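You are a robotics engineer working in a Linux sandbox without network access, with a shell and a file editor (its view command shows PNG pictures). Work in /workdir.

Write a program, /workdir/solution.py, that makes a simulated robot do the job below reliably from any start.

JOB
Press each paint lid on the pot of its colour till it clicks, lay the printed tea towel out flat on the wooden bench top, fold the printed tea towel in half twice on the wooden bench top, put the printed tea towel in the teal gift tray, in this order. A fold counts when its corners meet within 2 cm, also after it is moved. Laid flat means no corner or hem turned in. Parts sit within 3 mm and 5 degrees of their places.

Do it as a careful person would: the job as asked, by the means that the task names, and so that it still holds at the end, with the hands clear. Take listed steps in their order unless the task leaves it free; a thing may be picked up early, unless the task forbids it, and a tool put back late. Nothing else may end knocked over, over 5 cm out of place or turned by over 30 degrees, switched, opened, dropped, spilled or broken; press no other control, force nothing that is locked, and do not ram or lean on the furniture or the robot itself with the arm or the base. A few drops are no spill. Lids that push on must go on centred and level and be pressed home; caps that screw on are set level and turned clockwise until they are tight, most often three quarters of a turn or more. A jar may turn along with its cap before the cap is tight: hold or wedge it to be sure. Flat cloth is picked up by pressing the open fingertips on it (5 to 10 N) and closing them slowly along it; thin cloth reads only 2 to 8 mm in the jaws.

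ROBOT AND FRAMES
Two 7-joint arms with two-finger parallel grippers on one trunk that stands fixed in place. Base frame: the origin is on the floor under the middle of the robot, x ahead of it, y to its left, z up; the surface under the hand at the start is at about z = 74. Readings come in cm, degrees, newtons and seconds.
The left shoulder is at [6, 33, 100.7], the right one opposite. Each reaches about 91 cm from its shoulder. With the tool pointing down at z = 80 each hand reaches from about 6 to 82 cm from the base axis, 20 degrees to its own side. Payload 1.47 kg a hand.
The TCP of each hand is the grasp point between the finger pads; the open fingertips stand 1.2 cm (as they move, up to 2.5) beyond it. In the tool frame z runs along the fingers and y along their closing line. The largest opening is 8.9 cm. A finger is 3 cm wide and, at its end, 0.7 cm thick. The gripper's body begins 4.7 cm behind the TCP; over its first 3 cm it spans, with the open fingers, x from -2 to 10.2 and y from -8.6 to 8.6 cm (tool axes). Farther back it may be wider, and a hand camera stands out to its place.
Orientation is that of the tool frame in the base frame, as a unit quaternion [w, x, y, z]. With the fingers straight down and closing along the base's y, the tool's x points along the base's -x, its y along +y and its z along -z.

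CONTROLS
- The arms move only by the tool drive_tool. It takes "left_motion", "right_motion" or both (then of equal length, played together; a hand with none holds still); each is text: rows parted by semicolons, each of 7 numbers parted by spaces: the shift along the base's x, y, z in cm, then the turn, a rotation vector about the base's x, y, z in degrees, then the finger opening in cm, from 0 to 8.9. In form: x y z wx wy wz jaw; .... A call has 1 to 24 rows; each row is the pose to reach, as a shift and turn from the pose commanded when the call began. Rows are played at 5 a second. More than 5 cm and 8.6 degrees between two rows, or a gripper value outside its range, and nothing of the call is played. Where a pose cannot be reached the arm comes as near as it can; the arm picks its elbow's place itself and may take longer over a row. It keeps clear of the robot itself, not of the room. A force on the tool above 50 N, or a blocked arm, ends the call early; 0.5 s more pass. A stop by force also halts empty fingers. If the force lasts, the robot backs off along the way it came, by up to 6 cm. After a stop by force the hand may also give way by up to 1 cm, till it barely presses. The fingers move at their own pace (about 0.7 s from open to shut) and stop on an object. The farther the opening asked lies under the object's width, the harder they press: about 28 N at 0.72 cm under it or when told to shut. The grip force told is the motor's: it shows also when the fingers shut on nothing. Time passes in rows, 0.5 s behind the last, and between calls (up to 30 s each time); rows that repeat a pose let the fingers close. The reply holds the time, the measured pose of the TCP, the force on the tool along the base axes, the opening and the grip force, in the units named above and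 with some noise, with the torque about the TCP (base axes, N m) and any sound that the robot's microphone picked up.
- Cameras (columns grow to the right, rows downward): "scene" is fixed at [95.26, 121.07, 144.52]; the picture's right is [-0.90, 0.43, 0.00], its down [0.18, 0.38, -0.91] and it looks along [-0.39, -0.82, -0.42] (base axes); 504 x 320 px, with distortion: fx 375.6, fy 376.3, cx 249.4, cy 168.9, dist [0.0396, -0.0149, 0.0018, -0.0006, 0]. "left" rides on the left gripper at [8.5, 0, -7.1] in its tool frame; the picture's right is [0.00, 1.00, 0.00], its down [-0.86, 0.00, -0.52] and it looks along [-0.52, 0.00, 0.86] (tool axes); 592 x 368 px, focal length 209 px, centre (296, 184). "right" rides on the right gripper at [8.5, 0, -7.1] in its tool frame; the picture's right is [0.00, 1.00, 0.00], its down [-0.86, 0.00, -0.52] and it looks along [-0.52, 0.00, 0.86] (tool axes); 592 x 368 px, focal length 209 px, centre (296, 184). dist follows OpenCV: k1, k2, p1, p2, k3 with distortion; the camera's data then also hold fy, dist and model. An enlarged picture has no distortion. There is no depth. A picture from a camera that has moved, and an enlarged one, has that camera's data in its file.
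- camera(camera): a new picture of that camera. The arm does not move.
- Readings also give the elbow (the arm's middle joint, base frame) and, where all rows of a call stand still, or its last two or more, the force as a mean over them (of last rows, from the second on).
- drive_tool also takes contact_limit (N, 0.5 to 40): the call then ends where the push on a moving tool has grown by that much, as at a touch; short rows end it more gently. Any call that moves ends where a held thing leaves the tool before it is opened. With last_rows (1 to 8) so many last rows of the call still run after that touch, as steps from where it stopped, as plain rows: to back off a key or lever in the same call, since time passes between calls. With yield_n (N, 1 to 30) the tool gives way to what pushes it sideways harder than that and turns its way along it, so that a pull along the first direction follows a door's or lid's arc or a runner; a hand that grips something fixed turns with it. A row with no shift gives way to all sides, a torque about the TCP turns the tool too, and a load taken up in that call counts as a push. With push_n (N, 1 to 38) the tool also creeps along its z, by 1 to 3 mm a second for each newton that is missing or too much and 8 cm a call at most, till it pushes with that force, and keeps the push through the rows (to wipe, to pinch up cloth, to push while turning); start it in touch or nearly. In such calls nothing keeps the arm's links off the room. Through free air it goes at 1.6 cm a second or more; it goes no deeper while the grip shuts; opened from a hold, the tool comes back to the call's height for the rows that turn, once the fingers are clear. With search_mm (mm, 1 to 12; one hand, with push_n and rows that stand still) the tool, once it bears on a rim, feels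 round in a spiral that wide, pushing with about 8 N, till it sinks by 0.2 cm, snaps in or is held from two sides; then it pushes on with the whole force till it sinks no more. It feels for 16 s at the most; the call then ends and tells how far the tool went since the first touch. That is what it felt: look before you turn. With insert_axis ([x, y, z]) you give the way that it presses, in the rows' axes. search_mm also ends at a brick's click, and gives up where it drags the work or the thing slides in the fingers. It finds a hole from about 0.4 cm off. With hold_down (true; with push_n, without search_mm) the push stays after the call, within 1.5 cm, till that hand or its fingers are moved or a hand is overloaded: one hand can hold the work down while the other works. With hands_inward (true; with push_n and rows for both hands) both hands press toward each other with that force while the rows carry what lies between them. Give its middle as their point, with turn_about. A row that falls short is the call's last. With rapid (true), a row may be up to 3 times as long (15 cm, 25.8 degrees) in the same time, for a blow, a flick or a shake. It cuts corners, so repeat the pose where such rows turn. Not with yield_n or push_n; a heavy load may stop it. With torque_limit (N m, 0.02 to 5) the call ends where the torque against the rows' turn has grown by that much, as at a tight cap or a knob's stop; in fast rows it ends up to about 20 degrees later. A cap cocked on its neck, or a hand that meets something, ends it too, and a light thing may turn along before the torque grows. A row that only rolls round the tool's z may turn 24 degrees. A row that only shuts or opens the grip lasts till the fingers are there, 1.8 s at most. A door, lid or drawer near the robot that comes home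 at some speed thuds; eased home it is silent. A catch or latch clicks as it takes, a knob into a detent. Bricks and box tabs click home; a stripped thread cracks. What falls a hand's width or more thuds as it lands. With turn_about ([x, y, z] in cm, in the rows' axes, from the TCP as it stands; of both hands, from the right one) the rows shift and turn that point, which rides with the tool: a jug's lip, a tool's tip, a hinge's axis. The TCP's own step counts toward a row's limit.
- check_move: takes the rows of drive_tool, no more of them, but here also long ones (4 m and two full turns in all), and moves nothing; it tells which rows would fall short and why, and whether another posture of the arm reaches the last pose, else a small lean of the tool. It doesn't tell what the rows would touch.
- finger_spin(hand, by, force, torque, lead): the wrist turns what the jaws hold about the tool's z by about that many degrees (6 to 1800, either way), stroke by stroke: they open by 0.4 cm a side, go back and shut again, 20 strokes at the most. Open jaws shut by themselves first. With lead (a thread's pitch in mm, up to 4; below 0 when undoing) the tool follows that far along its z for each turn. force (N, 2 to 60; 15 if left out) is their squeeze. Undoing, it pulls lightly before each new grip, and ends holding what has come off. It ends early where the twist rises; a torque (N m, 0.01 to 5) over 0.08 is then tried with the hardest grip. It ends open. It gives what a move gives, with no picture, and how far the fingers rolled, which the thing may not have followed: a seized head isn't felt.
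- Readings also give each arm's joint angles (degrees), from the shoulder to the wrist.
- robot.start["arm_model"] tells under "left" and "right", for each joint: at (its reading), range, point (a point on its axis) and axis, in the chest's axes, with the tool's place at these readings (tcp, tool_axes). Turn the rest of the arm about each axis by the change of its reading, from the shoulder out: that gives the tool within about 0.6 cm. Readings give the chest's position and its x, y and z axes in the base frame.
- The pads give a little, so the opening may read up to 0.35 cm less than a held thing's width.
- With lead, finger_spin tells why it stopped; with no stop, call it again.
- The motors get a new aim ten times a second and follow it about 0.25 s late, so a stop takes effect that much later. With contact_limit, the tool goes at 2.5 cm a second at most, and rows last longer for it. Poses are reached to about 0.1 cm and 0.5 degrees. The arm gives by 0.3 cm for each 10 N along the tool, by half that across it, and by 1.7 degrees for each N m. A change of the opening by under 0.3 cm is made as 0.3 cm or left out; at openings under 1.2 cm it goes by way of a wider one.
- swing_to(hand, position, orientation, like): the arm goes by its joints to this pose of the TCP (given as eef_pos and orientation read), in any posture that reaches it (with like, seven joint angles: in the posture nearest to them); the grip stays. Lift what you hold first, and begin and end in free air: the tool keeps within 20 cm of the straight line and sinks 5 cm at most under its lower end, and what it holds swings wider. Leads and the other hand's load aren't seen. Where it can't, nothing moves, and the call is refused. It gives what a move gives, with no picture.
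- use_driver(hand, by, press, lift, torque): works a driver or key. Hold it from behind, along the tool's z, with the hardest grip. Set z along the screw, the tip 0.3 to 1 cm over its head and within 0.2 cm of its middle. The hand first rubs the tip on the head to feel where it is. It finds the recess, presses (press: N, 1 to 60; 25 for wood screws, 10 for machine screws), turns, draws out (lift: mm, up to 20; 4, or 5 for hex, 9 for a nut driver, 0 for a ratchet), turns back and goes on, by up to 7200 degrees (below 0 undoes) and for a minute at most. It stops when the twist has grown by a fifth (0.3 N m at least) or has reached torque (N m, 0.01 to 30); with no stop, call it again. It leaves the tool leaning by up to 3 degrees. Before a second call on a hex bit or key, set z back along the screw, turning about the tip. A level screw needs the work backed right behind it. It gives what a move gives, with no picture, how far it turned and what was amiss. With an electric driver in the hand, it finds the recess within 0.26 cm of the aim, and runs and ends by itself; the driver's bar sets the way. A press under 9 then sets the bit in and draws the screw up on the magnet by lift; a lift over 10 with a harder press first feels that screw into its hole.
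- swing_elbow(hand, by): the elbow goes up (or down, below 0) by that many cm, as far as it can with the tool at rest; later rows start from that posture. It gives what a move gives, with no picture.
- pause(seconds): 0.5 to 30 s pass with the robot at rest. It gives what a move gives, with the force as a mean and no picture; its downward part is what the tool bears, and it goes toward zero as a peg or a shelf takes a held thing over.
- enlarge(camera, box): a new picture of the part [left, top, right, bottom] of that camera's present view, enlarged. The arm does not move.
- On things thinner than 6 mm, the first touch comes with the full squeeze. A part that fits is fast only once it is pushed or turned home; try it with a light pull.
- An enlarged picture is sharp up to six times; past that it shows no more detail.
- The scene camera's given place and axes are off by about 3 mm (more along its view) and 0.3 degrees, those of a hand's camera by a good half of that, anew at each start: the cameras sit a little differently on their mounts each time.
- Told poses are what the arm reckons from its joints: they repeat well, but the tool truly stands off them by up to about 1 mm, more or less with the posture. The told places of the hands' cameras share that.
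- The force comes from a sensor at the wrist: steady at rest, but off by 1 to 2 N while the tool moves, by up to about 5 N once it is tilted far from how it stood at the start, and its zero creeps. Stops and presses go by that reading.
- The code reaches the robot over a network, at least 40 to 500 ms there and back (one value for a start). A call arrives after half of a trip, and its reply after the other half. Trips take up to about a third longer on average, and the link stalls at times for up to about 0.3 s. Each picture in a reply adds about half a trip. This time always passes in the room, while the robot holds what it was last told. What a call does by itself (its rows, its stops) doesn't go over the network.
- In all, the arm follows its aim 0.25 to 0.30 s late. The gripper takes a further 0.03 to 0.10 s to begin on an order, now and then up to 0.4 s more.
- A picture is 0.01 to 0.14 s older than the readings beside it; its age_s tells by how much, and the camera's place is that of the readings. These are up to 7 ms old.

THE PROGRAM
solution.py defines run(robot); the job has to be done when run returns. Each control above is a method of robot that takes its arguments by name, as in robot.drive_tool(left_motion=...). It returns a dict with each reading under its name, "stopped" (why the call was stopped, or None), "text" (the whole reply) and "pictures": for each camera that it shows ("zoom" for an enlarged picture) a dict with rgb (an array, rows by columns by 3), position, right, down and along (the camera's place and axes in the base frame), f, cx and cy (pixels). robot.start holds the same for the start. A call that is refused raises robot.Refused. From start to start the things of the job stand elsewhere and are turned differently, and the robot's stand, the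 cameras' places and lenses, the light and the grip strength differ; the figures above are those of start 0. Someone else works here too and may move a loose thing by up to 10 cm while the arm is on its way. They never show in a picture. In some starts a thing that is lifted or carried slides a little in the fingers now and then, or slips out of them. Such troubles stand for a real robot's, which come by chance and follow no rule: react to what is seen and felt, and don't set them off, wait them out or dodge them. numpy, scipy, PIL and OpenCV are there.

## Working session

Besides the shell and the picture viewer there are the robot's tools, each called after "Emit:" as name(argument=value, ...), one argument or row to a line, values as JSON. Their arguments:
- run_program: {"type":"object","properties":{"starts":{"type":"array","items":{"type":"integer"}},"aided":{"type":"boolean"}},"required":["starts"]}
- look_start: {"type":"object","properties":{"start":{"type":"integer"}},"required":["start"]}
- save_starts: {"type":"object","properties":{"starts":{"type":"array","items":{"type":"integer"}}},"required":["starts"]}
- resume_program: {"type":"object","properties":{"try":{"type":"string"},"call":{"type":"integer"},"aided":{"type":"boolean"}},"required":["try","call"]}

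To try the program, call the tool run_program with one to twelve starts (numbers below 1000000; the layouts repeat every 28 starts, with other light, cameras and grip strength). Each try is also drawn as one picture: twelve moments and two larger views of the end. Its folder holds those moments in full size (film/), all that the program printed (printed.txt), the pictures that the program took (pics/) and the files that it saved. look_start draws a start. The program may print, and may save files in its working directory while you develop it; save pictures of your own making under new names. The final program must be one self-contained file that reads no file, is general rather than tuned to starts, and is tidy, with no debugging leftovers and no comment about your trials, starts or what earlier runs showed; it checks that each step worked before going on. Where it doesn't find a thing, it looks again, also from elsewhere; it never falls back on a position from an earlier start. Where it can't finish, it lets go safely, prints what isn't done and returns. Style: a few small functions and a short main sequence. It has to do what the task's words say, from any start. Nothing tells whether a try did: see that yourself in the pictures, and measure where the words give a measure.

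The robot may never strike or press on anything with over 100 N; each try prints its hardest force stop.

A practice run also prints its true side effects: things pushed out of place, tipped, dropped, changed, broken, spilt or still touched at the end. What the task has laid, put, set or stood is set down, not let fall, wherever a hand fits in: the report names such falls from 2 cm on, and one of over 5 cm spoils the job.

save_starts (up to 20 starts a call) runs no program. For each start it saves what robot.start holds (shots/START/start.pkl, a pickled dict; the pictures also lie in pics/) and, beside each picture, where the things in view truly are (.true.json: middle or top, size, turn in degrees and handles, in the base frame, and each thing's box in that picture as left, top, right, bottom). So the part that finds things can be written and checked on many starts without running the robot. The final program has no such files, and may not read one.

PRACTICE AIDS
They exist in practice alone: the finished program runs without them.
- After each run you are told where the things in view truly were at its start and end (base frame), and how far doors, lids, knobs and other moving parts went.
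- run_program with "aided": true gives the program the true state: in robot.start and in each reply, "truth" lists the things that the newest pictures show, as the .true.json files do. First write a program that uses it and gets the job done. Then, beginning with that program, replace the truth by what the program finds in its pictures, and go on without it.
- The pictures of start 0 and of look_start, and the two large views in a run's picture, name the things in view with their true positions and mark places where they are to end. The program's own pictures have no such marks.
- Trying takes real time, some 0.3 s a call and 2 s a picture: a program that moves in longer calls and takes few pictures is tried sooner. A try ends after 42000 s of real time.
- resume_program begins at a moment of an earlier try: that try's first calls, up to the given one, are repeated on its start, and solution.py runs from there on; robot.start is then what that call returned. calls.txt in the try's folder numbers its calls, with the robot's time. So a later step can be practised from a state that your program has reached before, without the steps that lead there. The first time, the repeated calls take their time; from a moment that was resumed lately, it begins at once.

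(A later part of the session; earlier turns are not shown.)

```bash
cd /workdir; ls; ls src tools; wc -l src/*.py
```

```text
pics
runs
shots
solution.py
src
src_012
src_013
src_019
src_021
src_022
src_025
src_027
src_028
src_029
src_030
src_034
src_037
src_038
src_039
src_040
src_041
src_042
start0
tmp
tools
src:
base.py
cloth.py
clothsee.py
dev.py
devcloth.py
dry.py
e1.py
e10.py
e11.py
e12.py
e13.py
e14.py
e15.py
e16.py
e17.py
e18.py
e19.py
e2.py
e20.py
e21.py
e3.py
e4.py
e5.py
e6.py
e7.py
e8.py
e9.py
geom.py
lids.py
lidsee.py

tools:
c1.py
common.py
cs.py
err.py
f2.py
f3.py
fake.py
fs.py
g1.py
g3.py
ik.py
im.py
lg.sh
lidsum.py
mk.sh
mont.py
mv.py
ov2.py
pl.py
pv.py
seq.py
seq.sh
stage.py
summ.py
zm.py
   210 src/base.py
   633 src/cloth.py
   130 src/clothsee.py
    61 src/dev.py
    44 src/devcloth.py
    94 src/dry.py
    17 src/e1.py
    57 src/e10.py
   115 src/e11.py
   114 src/e12.py
   119 src/e13.py
   152 src/e14.py
   121 src/e15.py
    10 src/e16.py
    19 src/e17.py
    35 src/e18.py
     9 src/e19.py
    18 src/e2.py
   114 src/e20.py
    12 src/e21.py
   132 src/e3.py
   167 src/e4.py
   107 src/e5.py
    22 src/e6.py
    26 src/e7.py
   289 src/e8.py
    25 src/e9.py
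    66 src/geom.py
   163 src/lids.py
    92 src/lidsee.py
  3173 total
```

```bash
cd /workdir; cat src/cloth.py
```

```text
X, Y = np.eye(2)
FACING = {"left": 270.0, "right": 90.0}
CROSSWISE = {"left": 180.0, "right": 90.0}
BITES, GAP, HEM, INSET, LAYER = (3.0, 3.4, 3.8), 1.2, 2.1, 1.5, 0.13
LET_FALL = (1.3, 0, 0), (2, 0, 0), (2.7, 0, 0.1), (3.4, 0, 0.3), (3.4, 0, 0.8), (3.4, 0, 2), (3.4, 0, 3.2)
PAT_DOWN = (1.3, 0, 0), (2.3, 0, 0.5), (3.4, 0, 0.9), (3.4, 0, 0.9), (2.4, 1, 0.8), (1.4, 2, 0.2), (1.4, 2, 0), (1.4, 2, 1), (1.4, 2, 5.5)
UNROLL = (1.3, 0, 0), (2.3, 0, 0), (3.4, 0, 0), (3.4, 0.8, 0), (2.6, 1.6, 0), (1.8, 2.4, 0), (1.4, 3, 0), (1.4, 3, 1), (1.4, 3, 5.5)
LEAVE = (1.3, 0, 0), (2, 0, 0.3), (2, 0, 1.5), (2, 0, 3.2)
Bite = collections.namedtuple("Bite", "xy out yaw")
Edge = collections.namedtuple("Edge", "way side layers left right")
Grip = collections.namedtuple("Grip", "yaw inset depth skew", defaults=(3.0, 0))
LOOSE_EDGES = [Edge(way, -1, 1, Grip(270, inset), Grip(yaw, 2.5)) for way, yaw in ((90, 90), (22, 270)) for inset in (2.5, 4.5)]
SINGLE_EDGE = Edge(90, -1, 1, Grip(270, 1.9), Grip(90, 1.9))
DOUBLE_EDGE = Edge(0, -1, 2, Grip(270, 1.9, 3.2), Grip(270, 2.8, 3.2))
SPINE = Edge(0, -1, 4, Grip(270, 3.0, 2.8), Grip(270, 3.0, 2.8))


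def way_of(ends):
    """The way from an edge's right end, which is given last, to its left one."""
    return unit(ends[0] - ends[1])


def raised(p, by):
    return p + vec(0, 0, by, 0, 0, 0)


def level_reach(hand, p, limit=63.8):
    """The pose, leaning as far as it takes to reach it, but so that both fingertips stay on one level."""
    way = toward(p[3]) * np.sign(toward(p[3]) @ (p[:2] - SHOULDER[hand][:2]))
    p = p.copy()
    for _ in range(15):
        if stretch(hand, p) > limit and way @ unit(p[:2] - SHOULDER[hand][:2]) > 0.3:
            p += vec(0, 0, 0.04, 0, *(2 * way))
    return reachable(hand, p, limit + 0.4)


def levelled(poses, limit=63.8):
    """The poses within reach; a right hand that stands before the left one leans along with it, so that the wrists keep apart."""
    leaning = {h: level_reach(h, p, limit) for h, p in poses.items()}
    if len(poses) == 2 and poses["left"][0] > poses["right"][0] + 8:
        leaning["right"] = level_reach("right", poses["right"] + leaning["left"] - poses["left"], limit)
    return leaning


def abreast(middle, height, span, yaws=FACING, across=Y):
    """Poses for both hands; across points from the right one to the left one."""
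    return {h: reachable(h, pose(middle + SIDE[h] * across * span / 2, TOP + height, yaws[h] + heading(across) - 90)) for h in HANDS}


def over(hand, xy, height, yaw=180.0):
    return {hand: reachable(hand, pose(xy, TOP + height, yaw))}


def apart(bot):
    return norm(bot.pose("left")[:3] - bot.pose("right")[:3])


def carry(bot, *stations, **options):
    """Takes the hands through the stations and makes sure that they got there."""
    stopped = bot.follow({h: [s[h] for s in stations] for h in stations[0]}, **options)["stopped"]
    if stopped or bot.misses(stations[-1]):
        raise Setback(stopped or "a hand fell short")


class Bench:
    """The bench's near edge, the tray, and the middle of the free lane to the right of it."""

    def __init__(self, bot):
        self.bot = bot
        for xy in ((48, 25), (40, 40), (55, 30), (45, 15)):
            self.post = over("left", xy, 42)
            carry(bot, self.post, jaw=OPEN)
            pic = bot.look("left")
            if self.find_tray(pic):
                break
        else:
            raise Setback("the tray is not to be seen")
        self.post = over("left", (48, max(25, self.tray[1] + 2)), 42)
        self.lane = np.clip(0, self.tray[1] - 45, self.tray[1] - 39)
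        scene = Scene(pic, TOP, ((10, self.lane - 5), (60, self.lane + 22)))
        self.edge = np.median(scene.xy[np.argmax(ndi.binary_opening(scene.wood, iterations=3) | scene.cloth, 0), 0, 0])
        self.area = vec(self.edge, self.lane - 27), vec(self.edge + 76, self.tray[1] + 24)

    def find_tray(self, *pics):
        """The tray is what shows teal both on the level of its rim and on that of its foot."""
        levels = [(Scene(pic, TOP), Scene(pic, TOP + TRAY_HEIGHT)) for pic in pics]
        teal = ndi.binary_opening(np.any([foot.teal & rim.teal for foot, rim in levels], 0), iterations=2)
        if not teal.any():
            return False
        middle, size, angle = cv2.minAreaRect(np.float32(levels[0][0].xy[largest(ndi.binary_dilation(teal, iterations=20), teal) & teal]))
        log("TRAYSEEN", vec(*middle), vec(*size), angle, TRUTH.get("towel tray", {}).get("top"), TRUTH.get("towel tray", {}).get("yaw"))
        if abs(np.sort(size) - TRAY_SIZE).max() > 2.5:
            return False
        self.tray, self.tray_way = vec(*middle), toward(nearest_turn(angle + 90 * (size[1] > size[0]), 90, 180))
        return True

    def free(self, xy, margin):
        """Whether these places keep that far from the bench's edge and the tray's walls."""
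        beyond_wall = (abs((xy - self.tray) @ np.array([right_of(self.tray_way), self.tray_way]).T) - TRAY_SIZE / 2).max(-1)
        return (abs(beyond_wall) > margin) & (xy > self.area[0] + margin - (2.5, 0)).all(-1)

    def has_room(self, bite, opening):
        middle, half = bite.xy + bite.out * opening / 2, toward(bite.yaw + 90) * (opening / 2 + 0.3)
        return self.free(np.linspace(middle - half, middle + half), 1.9).all()

    def see(self, hand, around=None, radius=9, height=0.2, plain=0.0):
        if around is None:
            return Scene(self.bot.look(hand), TOP + height, self.area)
        return Scene(self.bot.look(hand), TOP + height, (np.maximum(around - radius, self.area[0]), around + radius), 0.1 if radius < 15 else 0.2, plain)

    def overview(self):
        carry(self.bot, self.post | over("right", (self.edge + 27, self.lane - 6.5), 38, 90), jaw=OPEN)
        log("JOINTS", *[self.bot.state[h + "_joint angles"] for h in HANDS])
        for h in HANDS:
            self.bot.relax(h)
        self.find_tray(self.bot.look("left"))
        return self.see("right")

    def close_view(self, xy, yaw=180):
        carry(self.bot, over("left", self.bot.pose("left")[:2] + 12 * Y, 22, self.bot.pose("left")[3]))
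        carry(self.bot, self.post | over("right", xy, 22, yaw), jaw=OPEN)
        self.find_tray(self.bot.look("left"))
        scene = self.see("right", height=0.5)
        log("FOLDED", vec(*cv2.minAreaRect(np.float32(scene.points()))[1]), scene.area(), TW())
        return scene

    def ends_below(self, guesses, side, height, radius=9):
        """Each hand's close view of its end of an edge."""
        return np.array([self.see(h, guesses[i], radius, height, 0.01).ends(way_of(guesses), side)[i] for i, h in enumerate(HANDS)])


def above(bites, height):
    return levelled({h: pose(bite.xy, TOP + height, bite.yaw) for h, bite in bites.items()})


def finger_loads(bot, hand, unloaded, spread):
    """The sum of the forces on the two fingertips, and by how much the outer one bears more."""
    force, torque = np.split(bot.wrench(hand) - unloaded, 2)
    torque = 100 * torque - np.cross(TIP * pointing(bot.pose(hand)), force)
    return force[2], 2 * torque[:2] @ right_of(spread) / (spread @ spread)


def stroke(bot, bites, jaws, thickness, base, force, heights=(8, 3.5, 1.5), balanced=False):
    """One fingertip holds the cloth down at the bite, while the other one, farther out and that much lower, goes through these openings."""
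    def touching(h, jaw):
        height = bases[h] + drops[h] * (1 - min(jaw, 3) / 6)
        return pose(bites[h].xy + bites[h].out * jaw / 2, TOP + height, bites[h].yaw, -bites[h].out * np.degrees(drops[h] / max(jaw, 3)))

    def at(jaw):
        return {h: advance(touching(h, jaw) + leans[h], TIP - tip_length(jaw)) for h in bites}

    bases, drops = dict.fromkeys(bites, base + 0.05), dict.fromkeys(bites, thickness)
    hardest = {h: max((raised(touching(h, jaw), 2) for jaw in jaws), key=lambda p: stretch(h, p)) for h in bites}
    leans = {h: p - hardest[h] for h, p in levelled(hardest).items()}
    carry(bot, *({h: reachable(h, raised(p, z), 64.2) for h, p in at(jaws[0]).items()} for z in heights), jaw=jaws[0])
    unloaded, now = {h: bot.wrench(h) for h in bites}, at(jaws[0])
    carry(bot, now, step=0.4)
    for _ in range(6):
        loads = {h: finger_loads(bot, h, unloaded[h], bite.out * (jaws[0] + 0.7)) for h, bite in bites.items()}
        log("LOAD", *[vec(*loads[h], drops[h], bases[h]) for h in bites])
        if all(press > 0.6 * force - 2.7 and (not balanced or press - abs(excess - 1) > 0.55 * force) for press, excess in loads.values()):
            break
        for h, (press, excess) in loads.items():
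            tilt = 0.12 * np.clip((1 - excess) / press, -1, 1) if balanced and press > 3 else 0
            drops[h] += tilt
            bases[h] += np.clip((press - force) / 18, -force / 25, 0.6) - tilt / 2
        bot.play({h: [[*motion(now[h], p), jaws[0]]] for h, p in at(jaws[0]).items()})
        now = at(jaws[0])
    log("PRESS")
    if max(loads.values())[0] > 35:
        raise Setback("the fingers stand on something")
    bot.play({h: [[*motion(now[h], at(jaw)[h]), jaw] for jaw in jaws] for h in bites})


def pinch(bot, bench, bites, opening, thickness, base=0.0, force=7):
    """Ploughs the cloth up against the inner fingertip and lifts it. Returns whether the fingers hold any."""
    if not all(bench.has_room(bite, opening) for bite in bites.values()):
        raise Setback("no room for the fingers")
    stroke(bot, bites, (*np.arange(opening, 1.3, -0.5), 0), thickness, base, force)
    bot.follow({h: [p] for h, p in above(bites, 2.7 + thickness).items()}, step=1.5)
    return all(0.15 < bot.width(h) < 2.5 for h in bites)


def release(bot, outs, steps):
    """Opens outward only, so that the hem between the fingers falls that way; steps give opening, advance and rise."""
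    rows = {}
    for h, out in outs.items():
        way, back = rotation(bot.pose(h)).apply([[0, 1, 0], [0, 0, -1]])
        way, back = way * np.sign(way[:2] @ out), back if back[0] < 0 else vec(0, 0, 1)
        rows[h] = [[*(way * jaw / 2 + vec(*out, 0) * ahead + back * max(rise, -way[2] * jaw)), 0, 0, 0, jaw] for jaw, ahead, rise in steps]
    bot.play(rows)


def grip_spots(bench, scene, hand):
    points = scene.xy[ndi.distance_transform_edt(scene.cloth) * scene.cell > 2.6]
    return points[bench.free(points, 5.2) & (abs(norm(points - SHOULDER[hand][:2]) - 49) < 29) & (SIDE[hand] * (points[:, 1] - bench.lane) > -20)]


def take_anywhere(bot, bench, scene, hand, away_from):
    """Pinches the top layer as far from that point as the hand can."""
    spots = grip_spots(bench, scene, hand)
    if not len(spots):
        raise Setback("the towel is out of reach")
    spot = spots[np.argmax(norm(spots - away_from))]
    yaw = heading(spot - SHOULDER[hand][:2]) + 180
    if stretch(hand, pose(spot, TOP + 3)) < 63.8:
        yaw = nearest_turn(heading(spot - away_from) + 90, 180, 180)
    out = toward(nearest_turn(yaw + 90, heading(spot - scene.points().mean(0)), 180))
    for opening, *touch in ((4.0, 0, 0.3, 7), (6.0, 0.25, 0, 12)):
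        if pinch(bot, bench, {hand: Bite(spot - out * opening / 2, out, yaw)}, opening, *touch):
            return
    raise Setback("the fingers did not get the towel")


def take_corner(bot, bench, hand, corner, depth, yaw):
    bite = Bite(corner.xy + corner.short * INSET + corner.long * depth, -corner.long, nearest_turn(heading(corner.short), yaw, 180))
    held = bench.has_room(bite, depth + GAP) and pinch(bot, bench, {hand: bite}, depth + GAP, LAYER)
    zoom(bot, [hand], "corner")
    return held


def drop_end(bot, hand):
    carry(bot, over(hand, bot.pose(hand), 2.5, bot.pose(hand)[3]), step=3)
    bot.play({hand: [[0, 0, rise, 0, 0, 0, 3.5] for rise in (0, 3, 7)]})


def fetch(bot, bench):
    """The left hand brings the towel into the lane. Returns the right hand's view of it and where it was let go."""
    for offset in (8, -12, 24):
        carry(bot, over("left", bench.tray + (15, offset), 30, 270) | over("right", (bench.edge + 22, bench.lane - 32), 30, 90))
        scene = bench.see("left", height=2)
        if len(grip_spots(bench, scene, "left")):
            break
    take_anywhere(bot, bench, scene, "left", scene.points().mean(0) + (10, 10))
    end = vec(bench.edge + 50, bench.lane + 22)
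    carry(bot, over("left", bot.pose("left")[:2] - (4, 4), 36), over("left", (bench.edge + 5, bench.lane + 2), 46))
    carry(bot, over("left", end, 8), step=3.5)
    drop_end(bot, "left")
    carry(bot, bench.post | over("right", (bench.edge + 20, bench.lane + 3), 23, 90), jaw=OPEN)
    bot.relax("right")
    scene = bench.see("right")
    log("FETCHED", TW())
    return scene, end


def trail(bot, bench, scene, away_from):
    """The right hand drags the towel up over the bench's edge, so that a corner comes last. Returns how far it went."""
    start, end = vec(bench.edge - 5, min(bench.lane + 10, 0)), vec(bench.edge + 57, bench.lane - 13)
    take_anywhere(bot, bench, scene, "right", away_from)
    carry(bot, over("right", bot.pose("right"), 15), over("right", (bench.edge + 13, bench.lane), 50), over("right", start, 58))
    carry(bot, over("right", start, 44), over("right", (start + end) / 2, 20), over("right", end, 8), over("right", end - (17, 9), 17), step=4.2)
    bot.relax("right")
    return start, end


def take_tip(bot, bench, start, end):
    """The left hand takes the trailing corner, if that is far enough from the right one. Returns how far."""
    for depth in BITES:
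        carry(bot, over("left", start + (17, 0), 23, 270), jaw=OPEN)
        scene = bench.see("left", start + (17, -7), 22)
        if scene.area() < 10:
            return 0
        tip = scene.farthest(start - end)
        inward = unit(scene.points()[norm(scene.points() - tip) < 8].mean(0) - tip)
        seen = [c for c in scene.corners() if norm(c.xy - tip) < 4]
        log("TIP", depth, norm(tip - end), [(np.round(c.xy, 1).tolist(), round(c.flaw, 2)) for c in scene.corners(1)], bot.width("right"), DIST(bot.pose("right")), DIST(vec(*tip, TOP)))
        if norm(tip - end) < 42:
            return 0
        if take_corner(bot, bench, "left", seen[0] if seen else Corner(tip - right_of(inward) * INSET, inward, right_of(inward), 1), depth, 240):
            return norm(tip - end)
    return 0


def take_diagonal(bot, bench, scene):
    """Returns a span that the hands can spread to."""
    scene, end = (scene, scene.points().mean(0) + (-4, 4)) if len(grip_spots(bench, scene, "right")) else fetch(bot, bench)
    for _ in range(4):
        start, end = trail(bot, bench, scene, end)
        length = take_tip(bot, bench, start, end)
        if length:
            return min(length - 2.5, 44)
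        carry(bot, bench.post | over("right", end - (10, 0), 6), jaw={"left": OPEN})
        drop_end(bot, "right")
        scene = bench.overview()
    raise Setback("no two opposite corners found")


def lay_diagonal(bot, bench, span):
    """Laid down by its diagonal the towel shows its other corners. The right hand lets go."""
< truncated lines 292-346 >
... for grip in edge[-2:]) + deeper + GAP

    def bites_for(self, middle, across, side):
        """Side is 1 or -1 for an edge that lies facing to the right or left of its way, and 0 for one that the towel hangs from."""
        bites, turn = {}, nearest_turn(heading(across), self.edge.way) - 90
        for h, grip in zip(HANDS, self.edge[-2:]):
            ways = np.array([side * right_of(across), SIDE[h] * across])
            out = toward(grip.skew) @ ways
            xy = middle + (-grip.depth, self.length / 2 - grip.inset) @ ways - out * self.deeper
            bites[h] = Bite(xy, out, grip.yaw + turn + side * SIDE[h] * grip.skew)
        return bites

    def poses(self, middle, across, side, height):
        return {h: reachable(h, pose(bite.xy, TOP + height, bite.yaw), 62.2) for h, bite in self.bites_for(middle, across, side).items()}

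    def lifted(self, back, height, flat=1):
        across = way_of(self.ends)
        return self.poses(self.ends.mean(0) - self.edge.side * right_of(across) * back, across, self.edge.side * flat, height)

    def possible(self, bench):
        return (way_of(self.ends) @ toward(self.edge.way) > 0.85 and 15.5 < norm(self.bites["left"].xy - self.bites["right"].xy) < SHORT
                and all(bench.has_room(bite, self.opening) and 22.5 < norm(bite.xy - SHOULDER[h][:2]) < 77 for h, bite in self.bites.items()))


def close_on(bot, bench, hold):
    """Returns whether all layers came up with the fingers."""
    thickness, force = {1: (LAYER, 7), 2: (0.21, 13), 4: (0.42, V.get('force', 15))}[hold.edge.layers]
    stroke(bot, hold.bites, (*np.arange(hold.opening, 1.3, -0.5), 0), thickness, 0, force, (5.5, 3, 1.5), hold.edge.layers > 1)
    far = np.argmax(hold.ends[:, 0])
    if hold.edge.layers > 1:
        zoom(bot, [HANDS[far]], "shut")
        log("SHUT", bot.pose(HANDS[far])[:3], TW())
    with contextlib.suppress(Setback):
        if hold.edge.layers == 1:
            carry(bot, above(hold.bites, 2.8), step=1.5)
            return min(map(bot.width, HANDS)) > 0.15
        if hold.edge.layers == 4:
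            carry(bot, hold.lifted(0, 2.5), hold.lifted(0, 6.5), step=2)
            return 0.29 < bot.width("left") < 0.85 and bot.width("right") > 0.15
        carry(bot, hold.lifted(0, 2.5), hold.lifted(7, 6.5, 0.45), step=2)
        behind = bench.see(HANDS[far], hold.ends[far], 12).cover(hold.ends[far] - 2 * X, 4)
        log("BEHIND", behind)
        return min(map(bot.width, HANDS)) > 0.15 and behind < 0.06
    return False


def take_edge(bot, bench, scene, edge):
    """Lifts all layers of the edge by its two ends."""
    hold = Hold(edge, scene.ends(scene.axis(toward(edge.way)), edge.side))
    for deeper in (0, 0.6, 1.2):
        carry(bot, above({h: bite._replace(xy=bite.xy + 2 * bite.out) for h, bite in hold.bites.items()}, 10), jaw=OPEN)
        hold = Hold(edge, bench.ends_below(hold.ends, edge.side, 0.4 if edge.layers == 1 else 1.1), deeper)
        log("ENDS", edge.layers, deeper, *hold.ends, TW())
        if not hold.possible(bench):
            raise Setback("the edge is out of shape")
        held = close_on(bot, bench, hold)
        zoom(bot, HANDS, "edge")
        log("HELD", held, *[bot.width(h) for h in HANDS], *[bot.pose(h)[:3] for h in HANDS], TW())
        if held:
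            return hold
        carry(bot, hold.lifted(-0.3, 2), hold.lifted(-0.5, 0.3 + 0.1 * edge.layers), step=1.5)
        release(bot, {h: bite.out for h, bite in hold.bites.items()}, LET_FALL)
    raise Setback("the fingers did not get the whole edge")


def set_down(bot, goal, out):
    carry(bot, *({h: p + vec(*(-back * out), rise, 0, 0, 0) for h, p in goal.items()} for back, rise in ((2, 3), (0, 1.2), (0, 0.4), (0, 0))), step=2.5)


def comb_out(bot, bench, yaws, span):
    """Hangs the towel in front of the bench, draws it up over the edge and lays it down at full length."""
    length, tail = LONG - HEM, vec(max(bench.edge + 4, 27), bench.lane)
    too_far = norm(tail + (LONG, span / 2) - SHOULDER["left"][:2]) - 80
    tail[1] += np.clip(too_far, 0, 2)
    way = toward(np.clip(1.5 * (too_far - 4), 0, 4.5))
    grip = span, yaws, -right_of(way)
    front, end = tail - way * (tail[0] - bench.edge + 5), tail + way * length
    carry(bot, abreast(front + (15, 2), 30, span - 1, {h: (bot.pose(h)[3] + yaws[h]) / 2 for h in HANDS}), abreast(front, LONG + 2, *grip))
    carry(bot, *(abreast(xy, z, *grip) for xy, z in ((front, LONG - 10), (front + 31 * way, 7), (end - 6 * way, 4))), step=3.8)
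    set_down(bot, {h: p - vec(*(2.7 * way), 0, 0, 0, 0) for h, p in abreast(end + 2.7 * way, 0.85, *grip).items()}, way)
    release(bot, dict.fromkeys(HANDS, way), PAT_DOWN)
    log("COMBED", tail, TW())


def loose_edge(bench, scene):
    """A short edge that the hands can take, with an end that the print shows to be a corner."""
    for edge in LOOSE_EDGES if scene.area() > 0.62 * LONG * SHORT else ():
        across = scene.axis(toward(edge.way))
        ends = scene.ends(across)
        known = any(norm(c.xy - end) < 3 and abs(c.short @ across) > 0.8 for c in scene.corners(0.6) for end in ends)
        if known and Hold(edge, ends).possible(bench):
            return edge


def spread(bot, bench, scene, edge):
    """Combs the towel out by this loose edge, or else by a short edge that is first found in the heap."""
    if edge:
        take_edge(bot, bench, scene, edge)
        yaws = {"left": edge.left.yaw, "right": edge.right.yaw}
        comb_out(bot, bench, yaws, pull_taut(bot, bench, yaws, SHORT - edge.left.inset - edge.right.inset)[0])
    else:
        take_ear(bot, bench, take_diagonal(bot, bench, scene))
        span, twist = pull_taut(bot, bench, CROSSWISE, SHORT - 2)
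        comb_out(bot, bench, FACING | {"left": 90 if twist < 0 and span > 25 else 270}, span)


def flatten(bot, bench):
    passes = 0
    for turn in range(14):
        scene = bench.overview()
        edge = passes < 3 and loose_edge(bench, scene)
        log("VIEW_flat", turn, scene.lies_flat(), edge and edge.way, scene.cloth.sum() * 0.04 / 1680, TW(), [(np.round(c.xy, 1).tolist(), round(c.flaw, 2)) for c in scene.corners(1)])
        if passes and scene.lies_flat() and Hold(SINGLE_EDGE, scene.ends(scene.axis(Y))).possible(bench):
            return scene
        LATE(bot)
        passes = passes + 1 if edge else 0
        try:
            spread(bot, bench, scene, edge)
        except Setback as trouble:
            log("SETBACK", trouble, [f.name for f in _tb.extract_tb(trouble.__traceback__)][1:])
            let_go(bot, bench)
            passes *= 3
    raise Setback("the towel does not lie flat")


def loosen(bot, hold, middle, across, side, steps):
    zoom(bot, HANDS, "down")
    log("DOWN", *[bot.pose(h)[:3] for h in HANDS], TW())
    release(bot, {h: bite.out for h, bite in hold.bites_for(middle, across, side).items()}, steps)
    zoom(bot, HANDS, "loose")
    log("LOOSE", TW())
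    carry(bot, hold.poses(middle, across, side, 5), hold.poses(middle, across, side, 10))


def lay_edge(bot, hold, middle, across, side, height, steps):
    set_down(bot, hold.poses(middle, across, side, height), side * right_of(across))
    loosen(bot, hold, middle, across, side, steps)


def turn_over(bot, bench, scene, edge, low, high, arc, level):
    """Lifts the edge toward the opposite one, whose middle is first drawn within these bounds. Returns the hold and the ends of the lower half."""
    ends = scene.ends(scene.axis(toward(edge.way)), -edge.side)
    across, hold = way_of(ends), take_edge(bot, bench, scene, edge)
    ends += ends.mean(0).clip(low, high) - ends.mean(0)
    carry(bot, *(hold.poses(ends.mean(0) - right_of(across) * back, across, side, height) for back, height, side in arc), step=2.8)
    ends = bench.ends_below(ends, 1, level, 8.5)
    log("TAILS", *ends, norm(ends[0] - ends[1]) - hold.length, TW())
    if abs(norm(ends[0] - ends[1]) - hold.length) > 3:
        raise Setback("the lower half is out of shape")
    return hold, ends


def fold_along(bot, bench, scene):
    """Turns the near half over onto the far one, and keeps up with it where it slides ahead."""
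    arc = (29, 26, 0), (22, 20.5, 0), (14, 13, 0)
    hold, ends = turn_over(bot, bench, scene, SINGLE_EDGE, None, (max(bench.edge + 28, 55), bench.tray[1] - 40), arc, 0.4)
    for back, height in ((6, 7), (2, 3.7), (0, 1.6), (0, V["low1"])):
        across, out = way_of(ends), right_of(way_of(ends))
        goal = ends + np.outer(V["beyond1"], out)
        middle, across = goal.mean(0) - V["aside1"] * across, way_of(goal)
        carry(bot, hold.poses(middle - back * out, across, 1, height), step=2.5)
        if 1 < height < 4:
            with contextlib.suppress(Setback):
                ahead = (bench.ends_below(ends, 1, 0.4, 6) - ends) @ out
                ends = ends + np.outer(ahead.clip(0, 2.5), out)
                log("SLID", back, ahead, TW())
    loosen(bot, hold, middle, across, 1, V["release1"])
    carry(bot, hold.poses(middle, across, 1, 10), jaw=OPEN)
    for h in HANDS:
        bot.look(h, (176, 85, 416, 234))
    log("CORNERS 0", *ends, TW())
    GROSS()
    return bench.close_view(middle - X * LONG / 4)


def fold_across(bot, bench, scene):
    """Turns the left half over onto the right one, corners on corners."""
    arc = (25, 13, 0), (16, 12, 0), (10, 9, 0.4), (6, 7, 0.7)
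    hold, ends = turn_over(bot, bench, scene, V["double"], (0, min(-12, bench.tray[1] - 38)), None, arc, 1.1)
    across = way_of(ends)
    middle = ends[0] + across * (V["along2"] - hold.length / 2) + right_of(across) * V["beyond2"]
    lay_edge(bot, hold, middle, across, 1, 0.88, V["release2"])
    return bench.close_view(middle + Y * SHORT / 4)


def sweep(bot, pin, start, end, level, force):
    """The right hand holds the layers down, while the left one strokes their slack out from start to end."""
    yaw = nearest_turn(heading(end - start) + 90, 270, 180)
    now = levelled({"left": pose(end, level + 2.5, yaw), "right": pose(pin, level + 2.5, yaw)})
    now["left"][:2] = start
    carry(bot, {h: reachable(h, raised(p, 5)) for h, p in now.items()}, now, jaw=0)
    unloaded, forces = {h: bot.force(h)[2] for h in HANDS}, {"left": force, "right": 11}
    rises = dict.fromkeys(HANDS, -1.85)
    for _ in range(7):
        bot.play({h: [[0, 0, rise * part, 0, 0, 0, 0] for part in ((0.6, 0.8, 1) if rise < -1 else (1,))] for h, rise in rises.items()})
        excess = {h: (bot.force(h)[2] - unloaded[h]) / forces[h] - 1 for h in HANDS}
        log("PINS", *[vec(bot.force(h)[2] - unloaded[h], bot.pose(h)[2] - level) for h in HANDS])
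        if max(map(abs, excess.values())) < 0.3:
            break
        rises = {h: np.clip(excess[h] * forces[h] / 18, -0.3, 0.6) for h in HANDS}
    bot.play({"left": [[*shift, 0, 0, 0, 0, 0] for shift in np.linspace((0, 0), end - start, int(norm(end - start)) + 2)[1:]]})
    carry(bot, {h: reachable(h, raised(bot.pose(h), 4)) for h in HANDS})
    zoom(bot, ["left"], "swept")
    log("SWEPT", TW())


def peer(bot, hand, corner, out):
    carry(bot, over(hand, corner + 3 * out, 12, nearest_turn(heading(-out), 180)), over(hand, corner + 3 * out, 6.5, nearest_turn(heading(-out), 180)), jaw=OPEN)
    bot.look(hand, (216, 150, 376, 250))
    log("PEER", TW())
    carry(bot, over(hand, corner, 14, bot.pose(hand)[3]))


def smooth(bot, bench, scene):
    ends = scene.ends(scene.axis(X), 1)
    along = way_of(ends)
    out = right_of(along)
    sweep(bot, ends[1] + 3.5 * along - 5 * out, ends[0] - 5 * along - 2.6 * out, ends[0] + 0.3 * along - 2.6 * out, TOP, V["sweep"])
    scene = bench.close_view(ends[0] - 3 * along - 9.5 * out, 270)
    log("JUDGE", TW())
    peer(bot, "right", scene.corner(along, out), unit(along + out))
    return scene


def put_in_tray(bot, bench, scene):
    """Lifts the folded towel by its last fold and draws it into the tray over the far wall."""
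    hold, across = take_edge(bot, bench, scene, V["spine"]), bench.tray_way
    start, angle, far = hold.ends.mean(0), heading(way_of(hold.ends)), right_of(across)
    way = (0, 0, 11), (0, 0.05, 17), (0.1, 0.3, 21), (0.5, 0.7, 22), (1, 1, 22)
    carry(bot, *(hold.poses(start + (bench.tray + 11.5 * far - start) * gone, toward(angle + (90 - angle) * turned), -1, z) for gone, turned, z in way), step=3.5)
    bot.look("scene"); log("HUNG", TW())
    descent = (11.5, 17.5), (6, 16), (1.5, 12.5), (-2.3, 8), (-5.3, 5.5)
    carry(bot, *(hold.poses(bench.tray + far * ahead - across, across, -1, z) for ahead, z in descent), step=2)
    lay_edge(bot, hold, bench.tray - 9.6 * far - across, across, -1, 1.1, LEAVE)


def let_go(bot, bench):
    """Lays down in the lane whatever the hands still hold, and lifts them clear."""
    for h in HANDS:
        bot.relax(h)
    holding = [h for h in HANDS if bot.jaw[h] == 0 and bot.width(h) > 0.08]
    if holding and max(bot.pose(h)[2] for h in holding) > TOP + 8:
        middle = np.mean([bot.pose(h)[:2] for h in HANDS], 0)
        spread = {h: (bot.pose(h)[:2] - middle) * min(1, 45 / apart(bot)) for h in HANDS}
        bot.follow({h: [reachable(h, pose(vec(bench.edge + ahead, bench.lane + 3) + spread[h], TOP + height, bot.pose(h)[3]))
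                        for ahead, height in ((16, 42), (36, 25), (36, 5))] for h in HANDS})
    bot.fingers(HANDS, 4)
    for h in sorted(HANDS, key=lambda h: -bot.pose(h)[0]):
        clear = raised(bot.pose(h), max(0, TOP + 14 - bot.pose(h)[2]))
        bot.go(h, *(reachable(h, clear + vec(0, SIDE[h] * aside, 0, 0, 0, 0)) for aside in (0, 10)))


V.update(double=DOUBLE_EDGE, spine=SPINE)


def pack_towel(bot, bench, scene=None):
    scene = scene or flatten(bot, bench)
    finish(bot, bench, fold_along(bot, bench, scene))


def tray_view(bot, bench):
    carry(bot, over("left", bench.tray + (5, 1), 22, 90) | over("right", (bench.edge + 20, bench.tray[1] - 40), 24), jaw=OPEN)
    scene = Scene(bot.look("left"), TOP + 0.9, (bench.tray - 18, bench.tray + 18), 0.1)
    log("INTRAY", TW())
    return scene


def smooth_in_tray(bot, bench):
    """Strokes the slack that the lift has left in the top layer out along the hems, one fingertip holding down behind the other."""
    carry(bot, over("right", bot.pose("right")[:2] - 8 * Y, 16, bot.pose("right")[3]))
    scene = tray_view(bot, bench)
    ends = scene.ends(scene.axis(bench.tray_way), -1)
    along, out = way_of(ends), right_of(way_of(ends))
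    for pin in (1.5, 7.5):
        bite = Bite(ends[0] - 3 * along + pin * out, out, heading(along))
        if bench.has_room(bite, 8.5):
            stroke(bot, {"left": bite}, np.arange(3.5, 8.6, 0.5), 0, 0.9, V["inch"], (6, 3, 1.5), True)
            bot.play({"left": [[0, 0, rise, 0, 0, 0, OPEN] for rise in (1, 4)]})
            bot.look("left"); log("INCHED", TW())
    scene = tray_view(bot, bench)


def finish(bot, bench, scene):
    scene = fold_across(bot, bench, scene)
    log("JUDGE", TW())
    GROSS2()
    put_in_tray(bot, bench, scene)
    smooth_in_tray(bot, bench)
```

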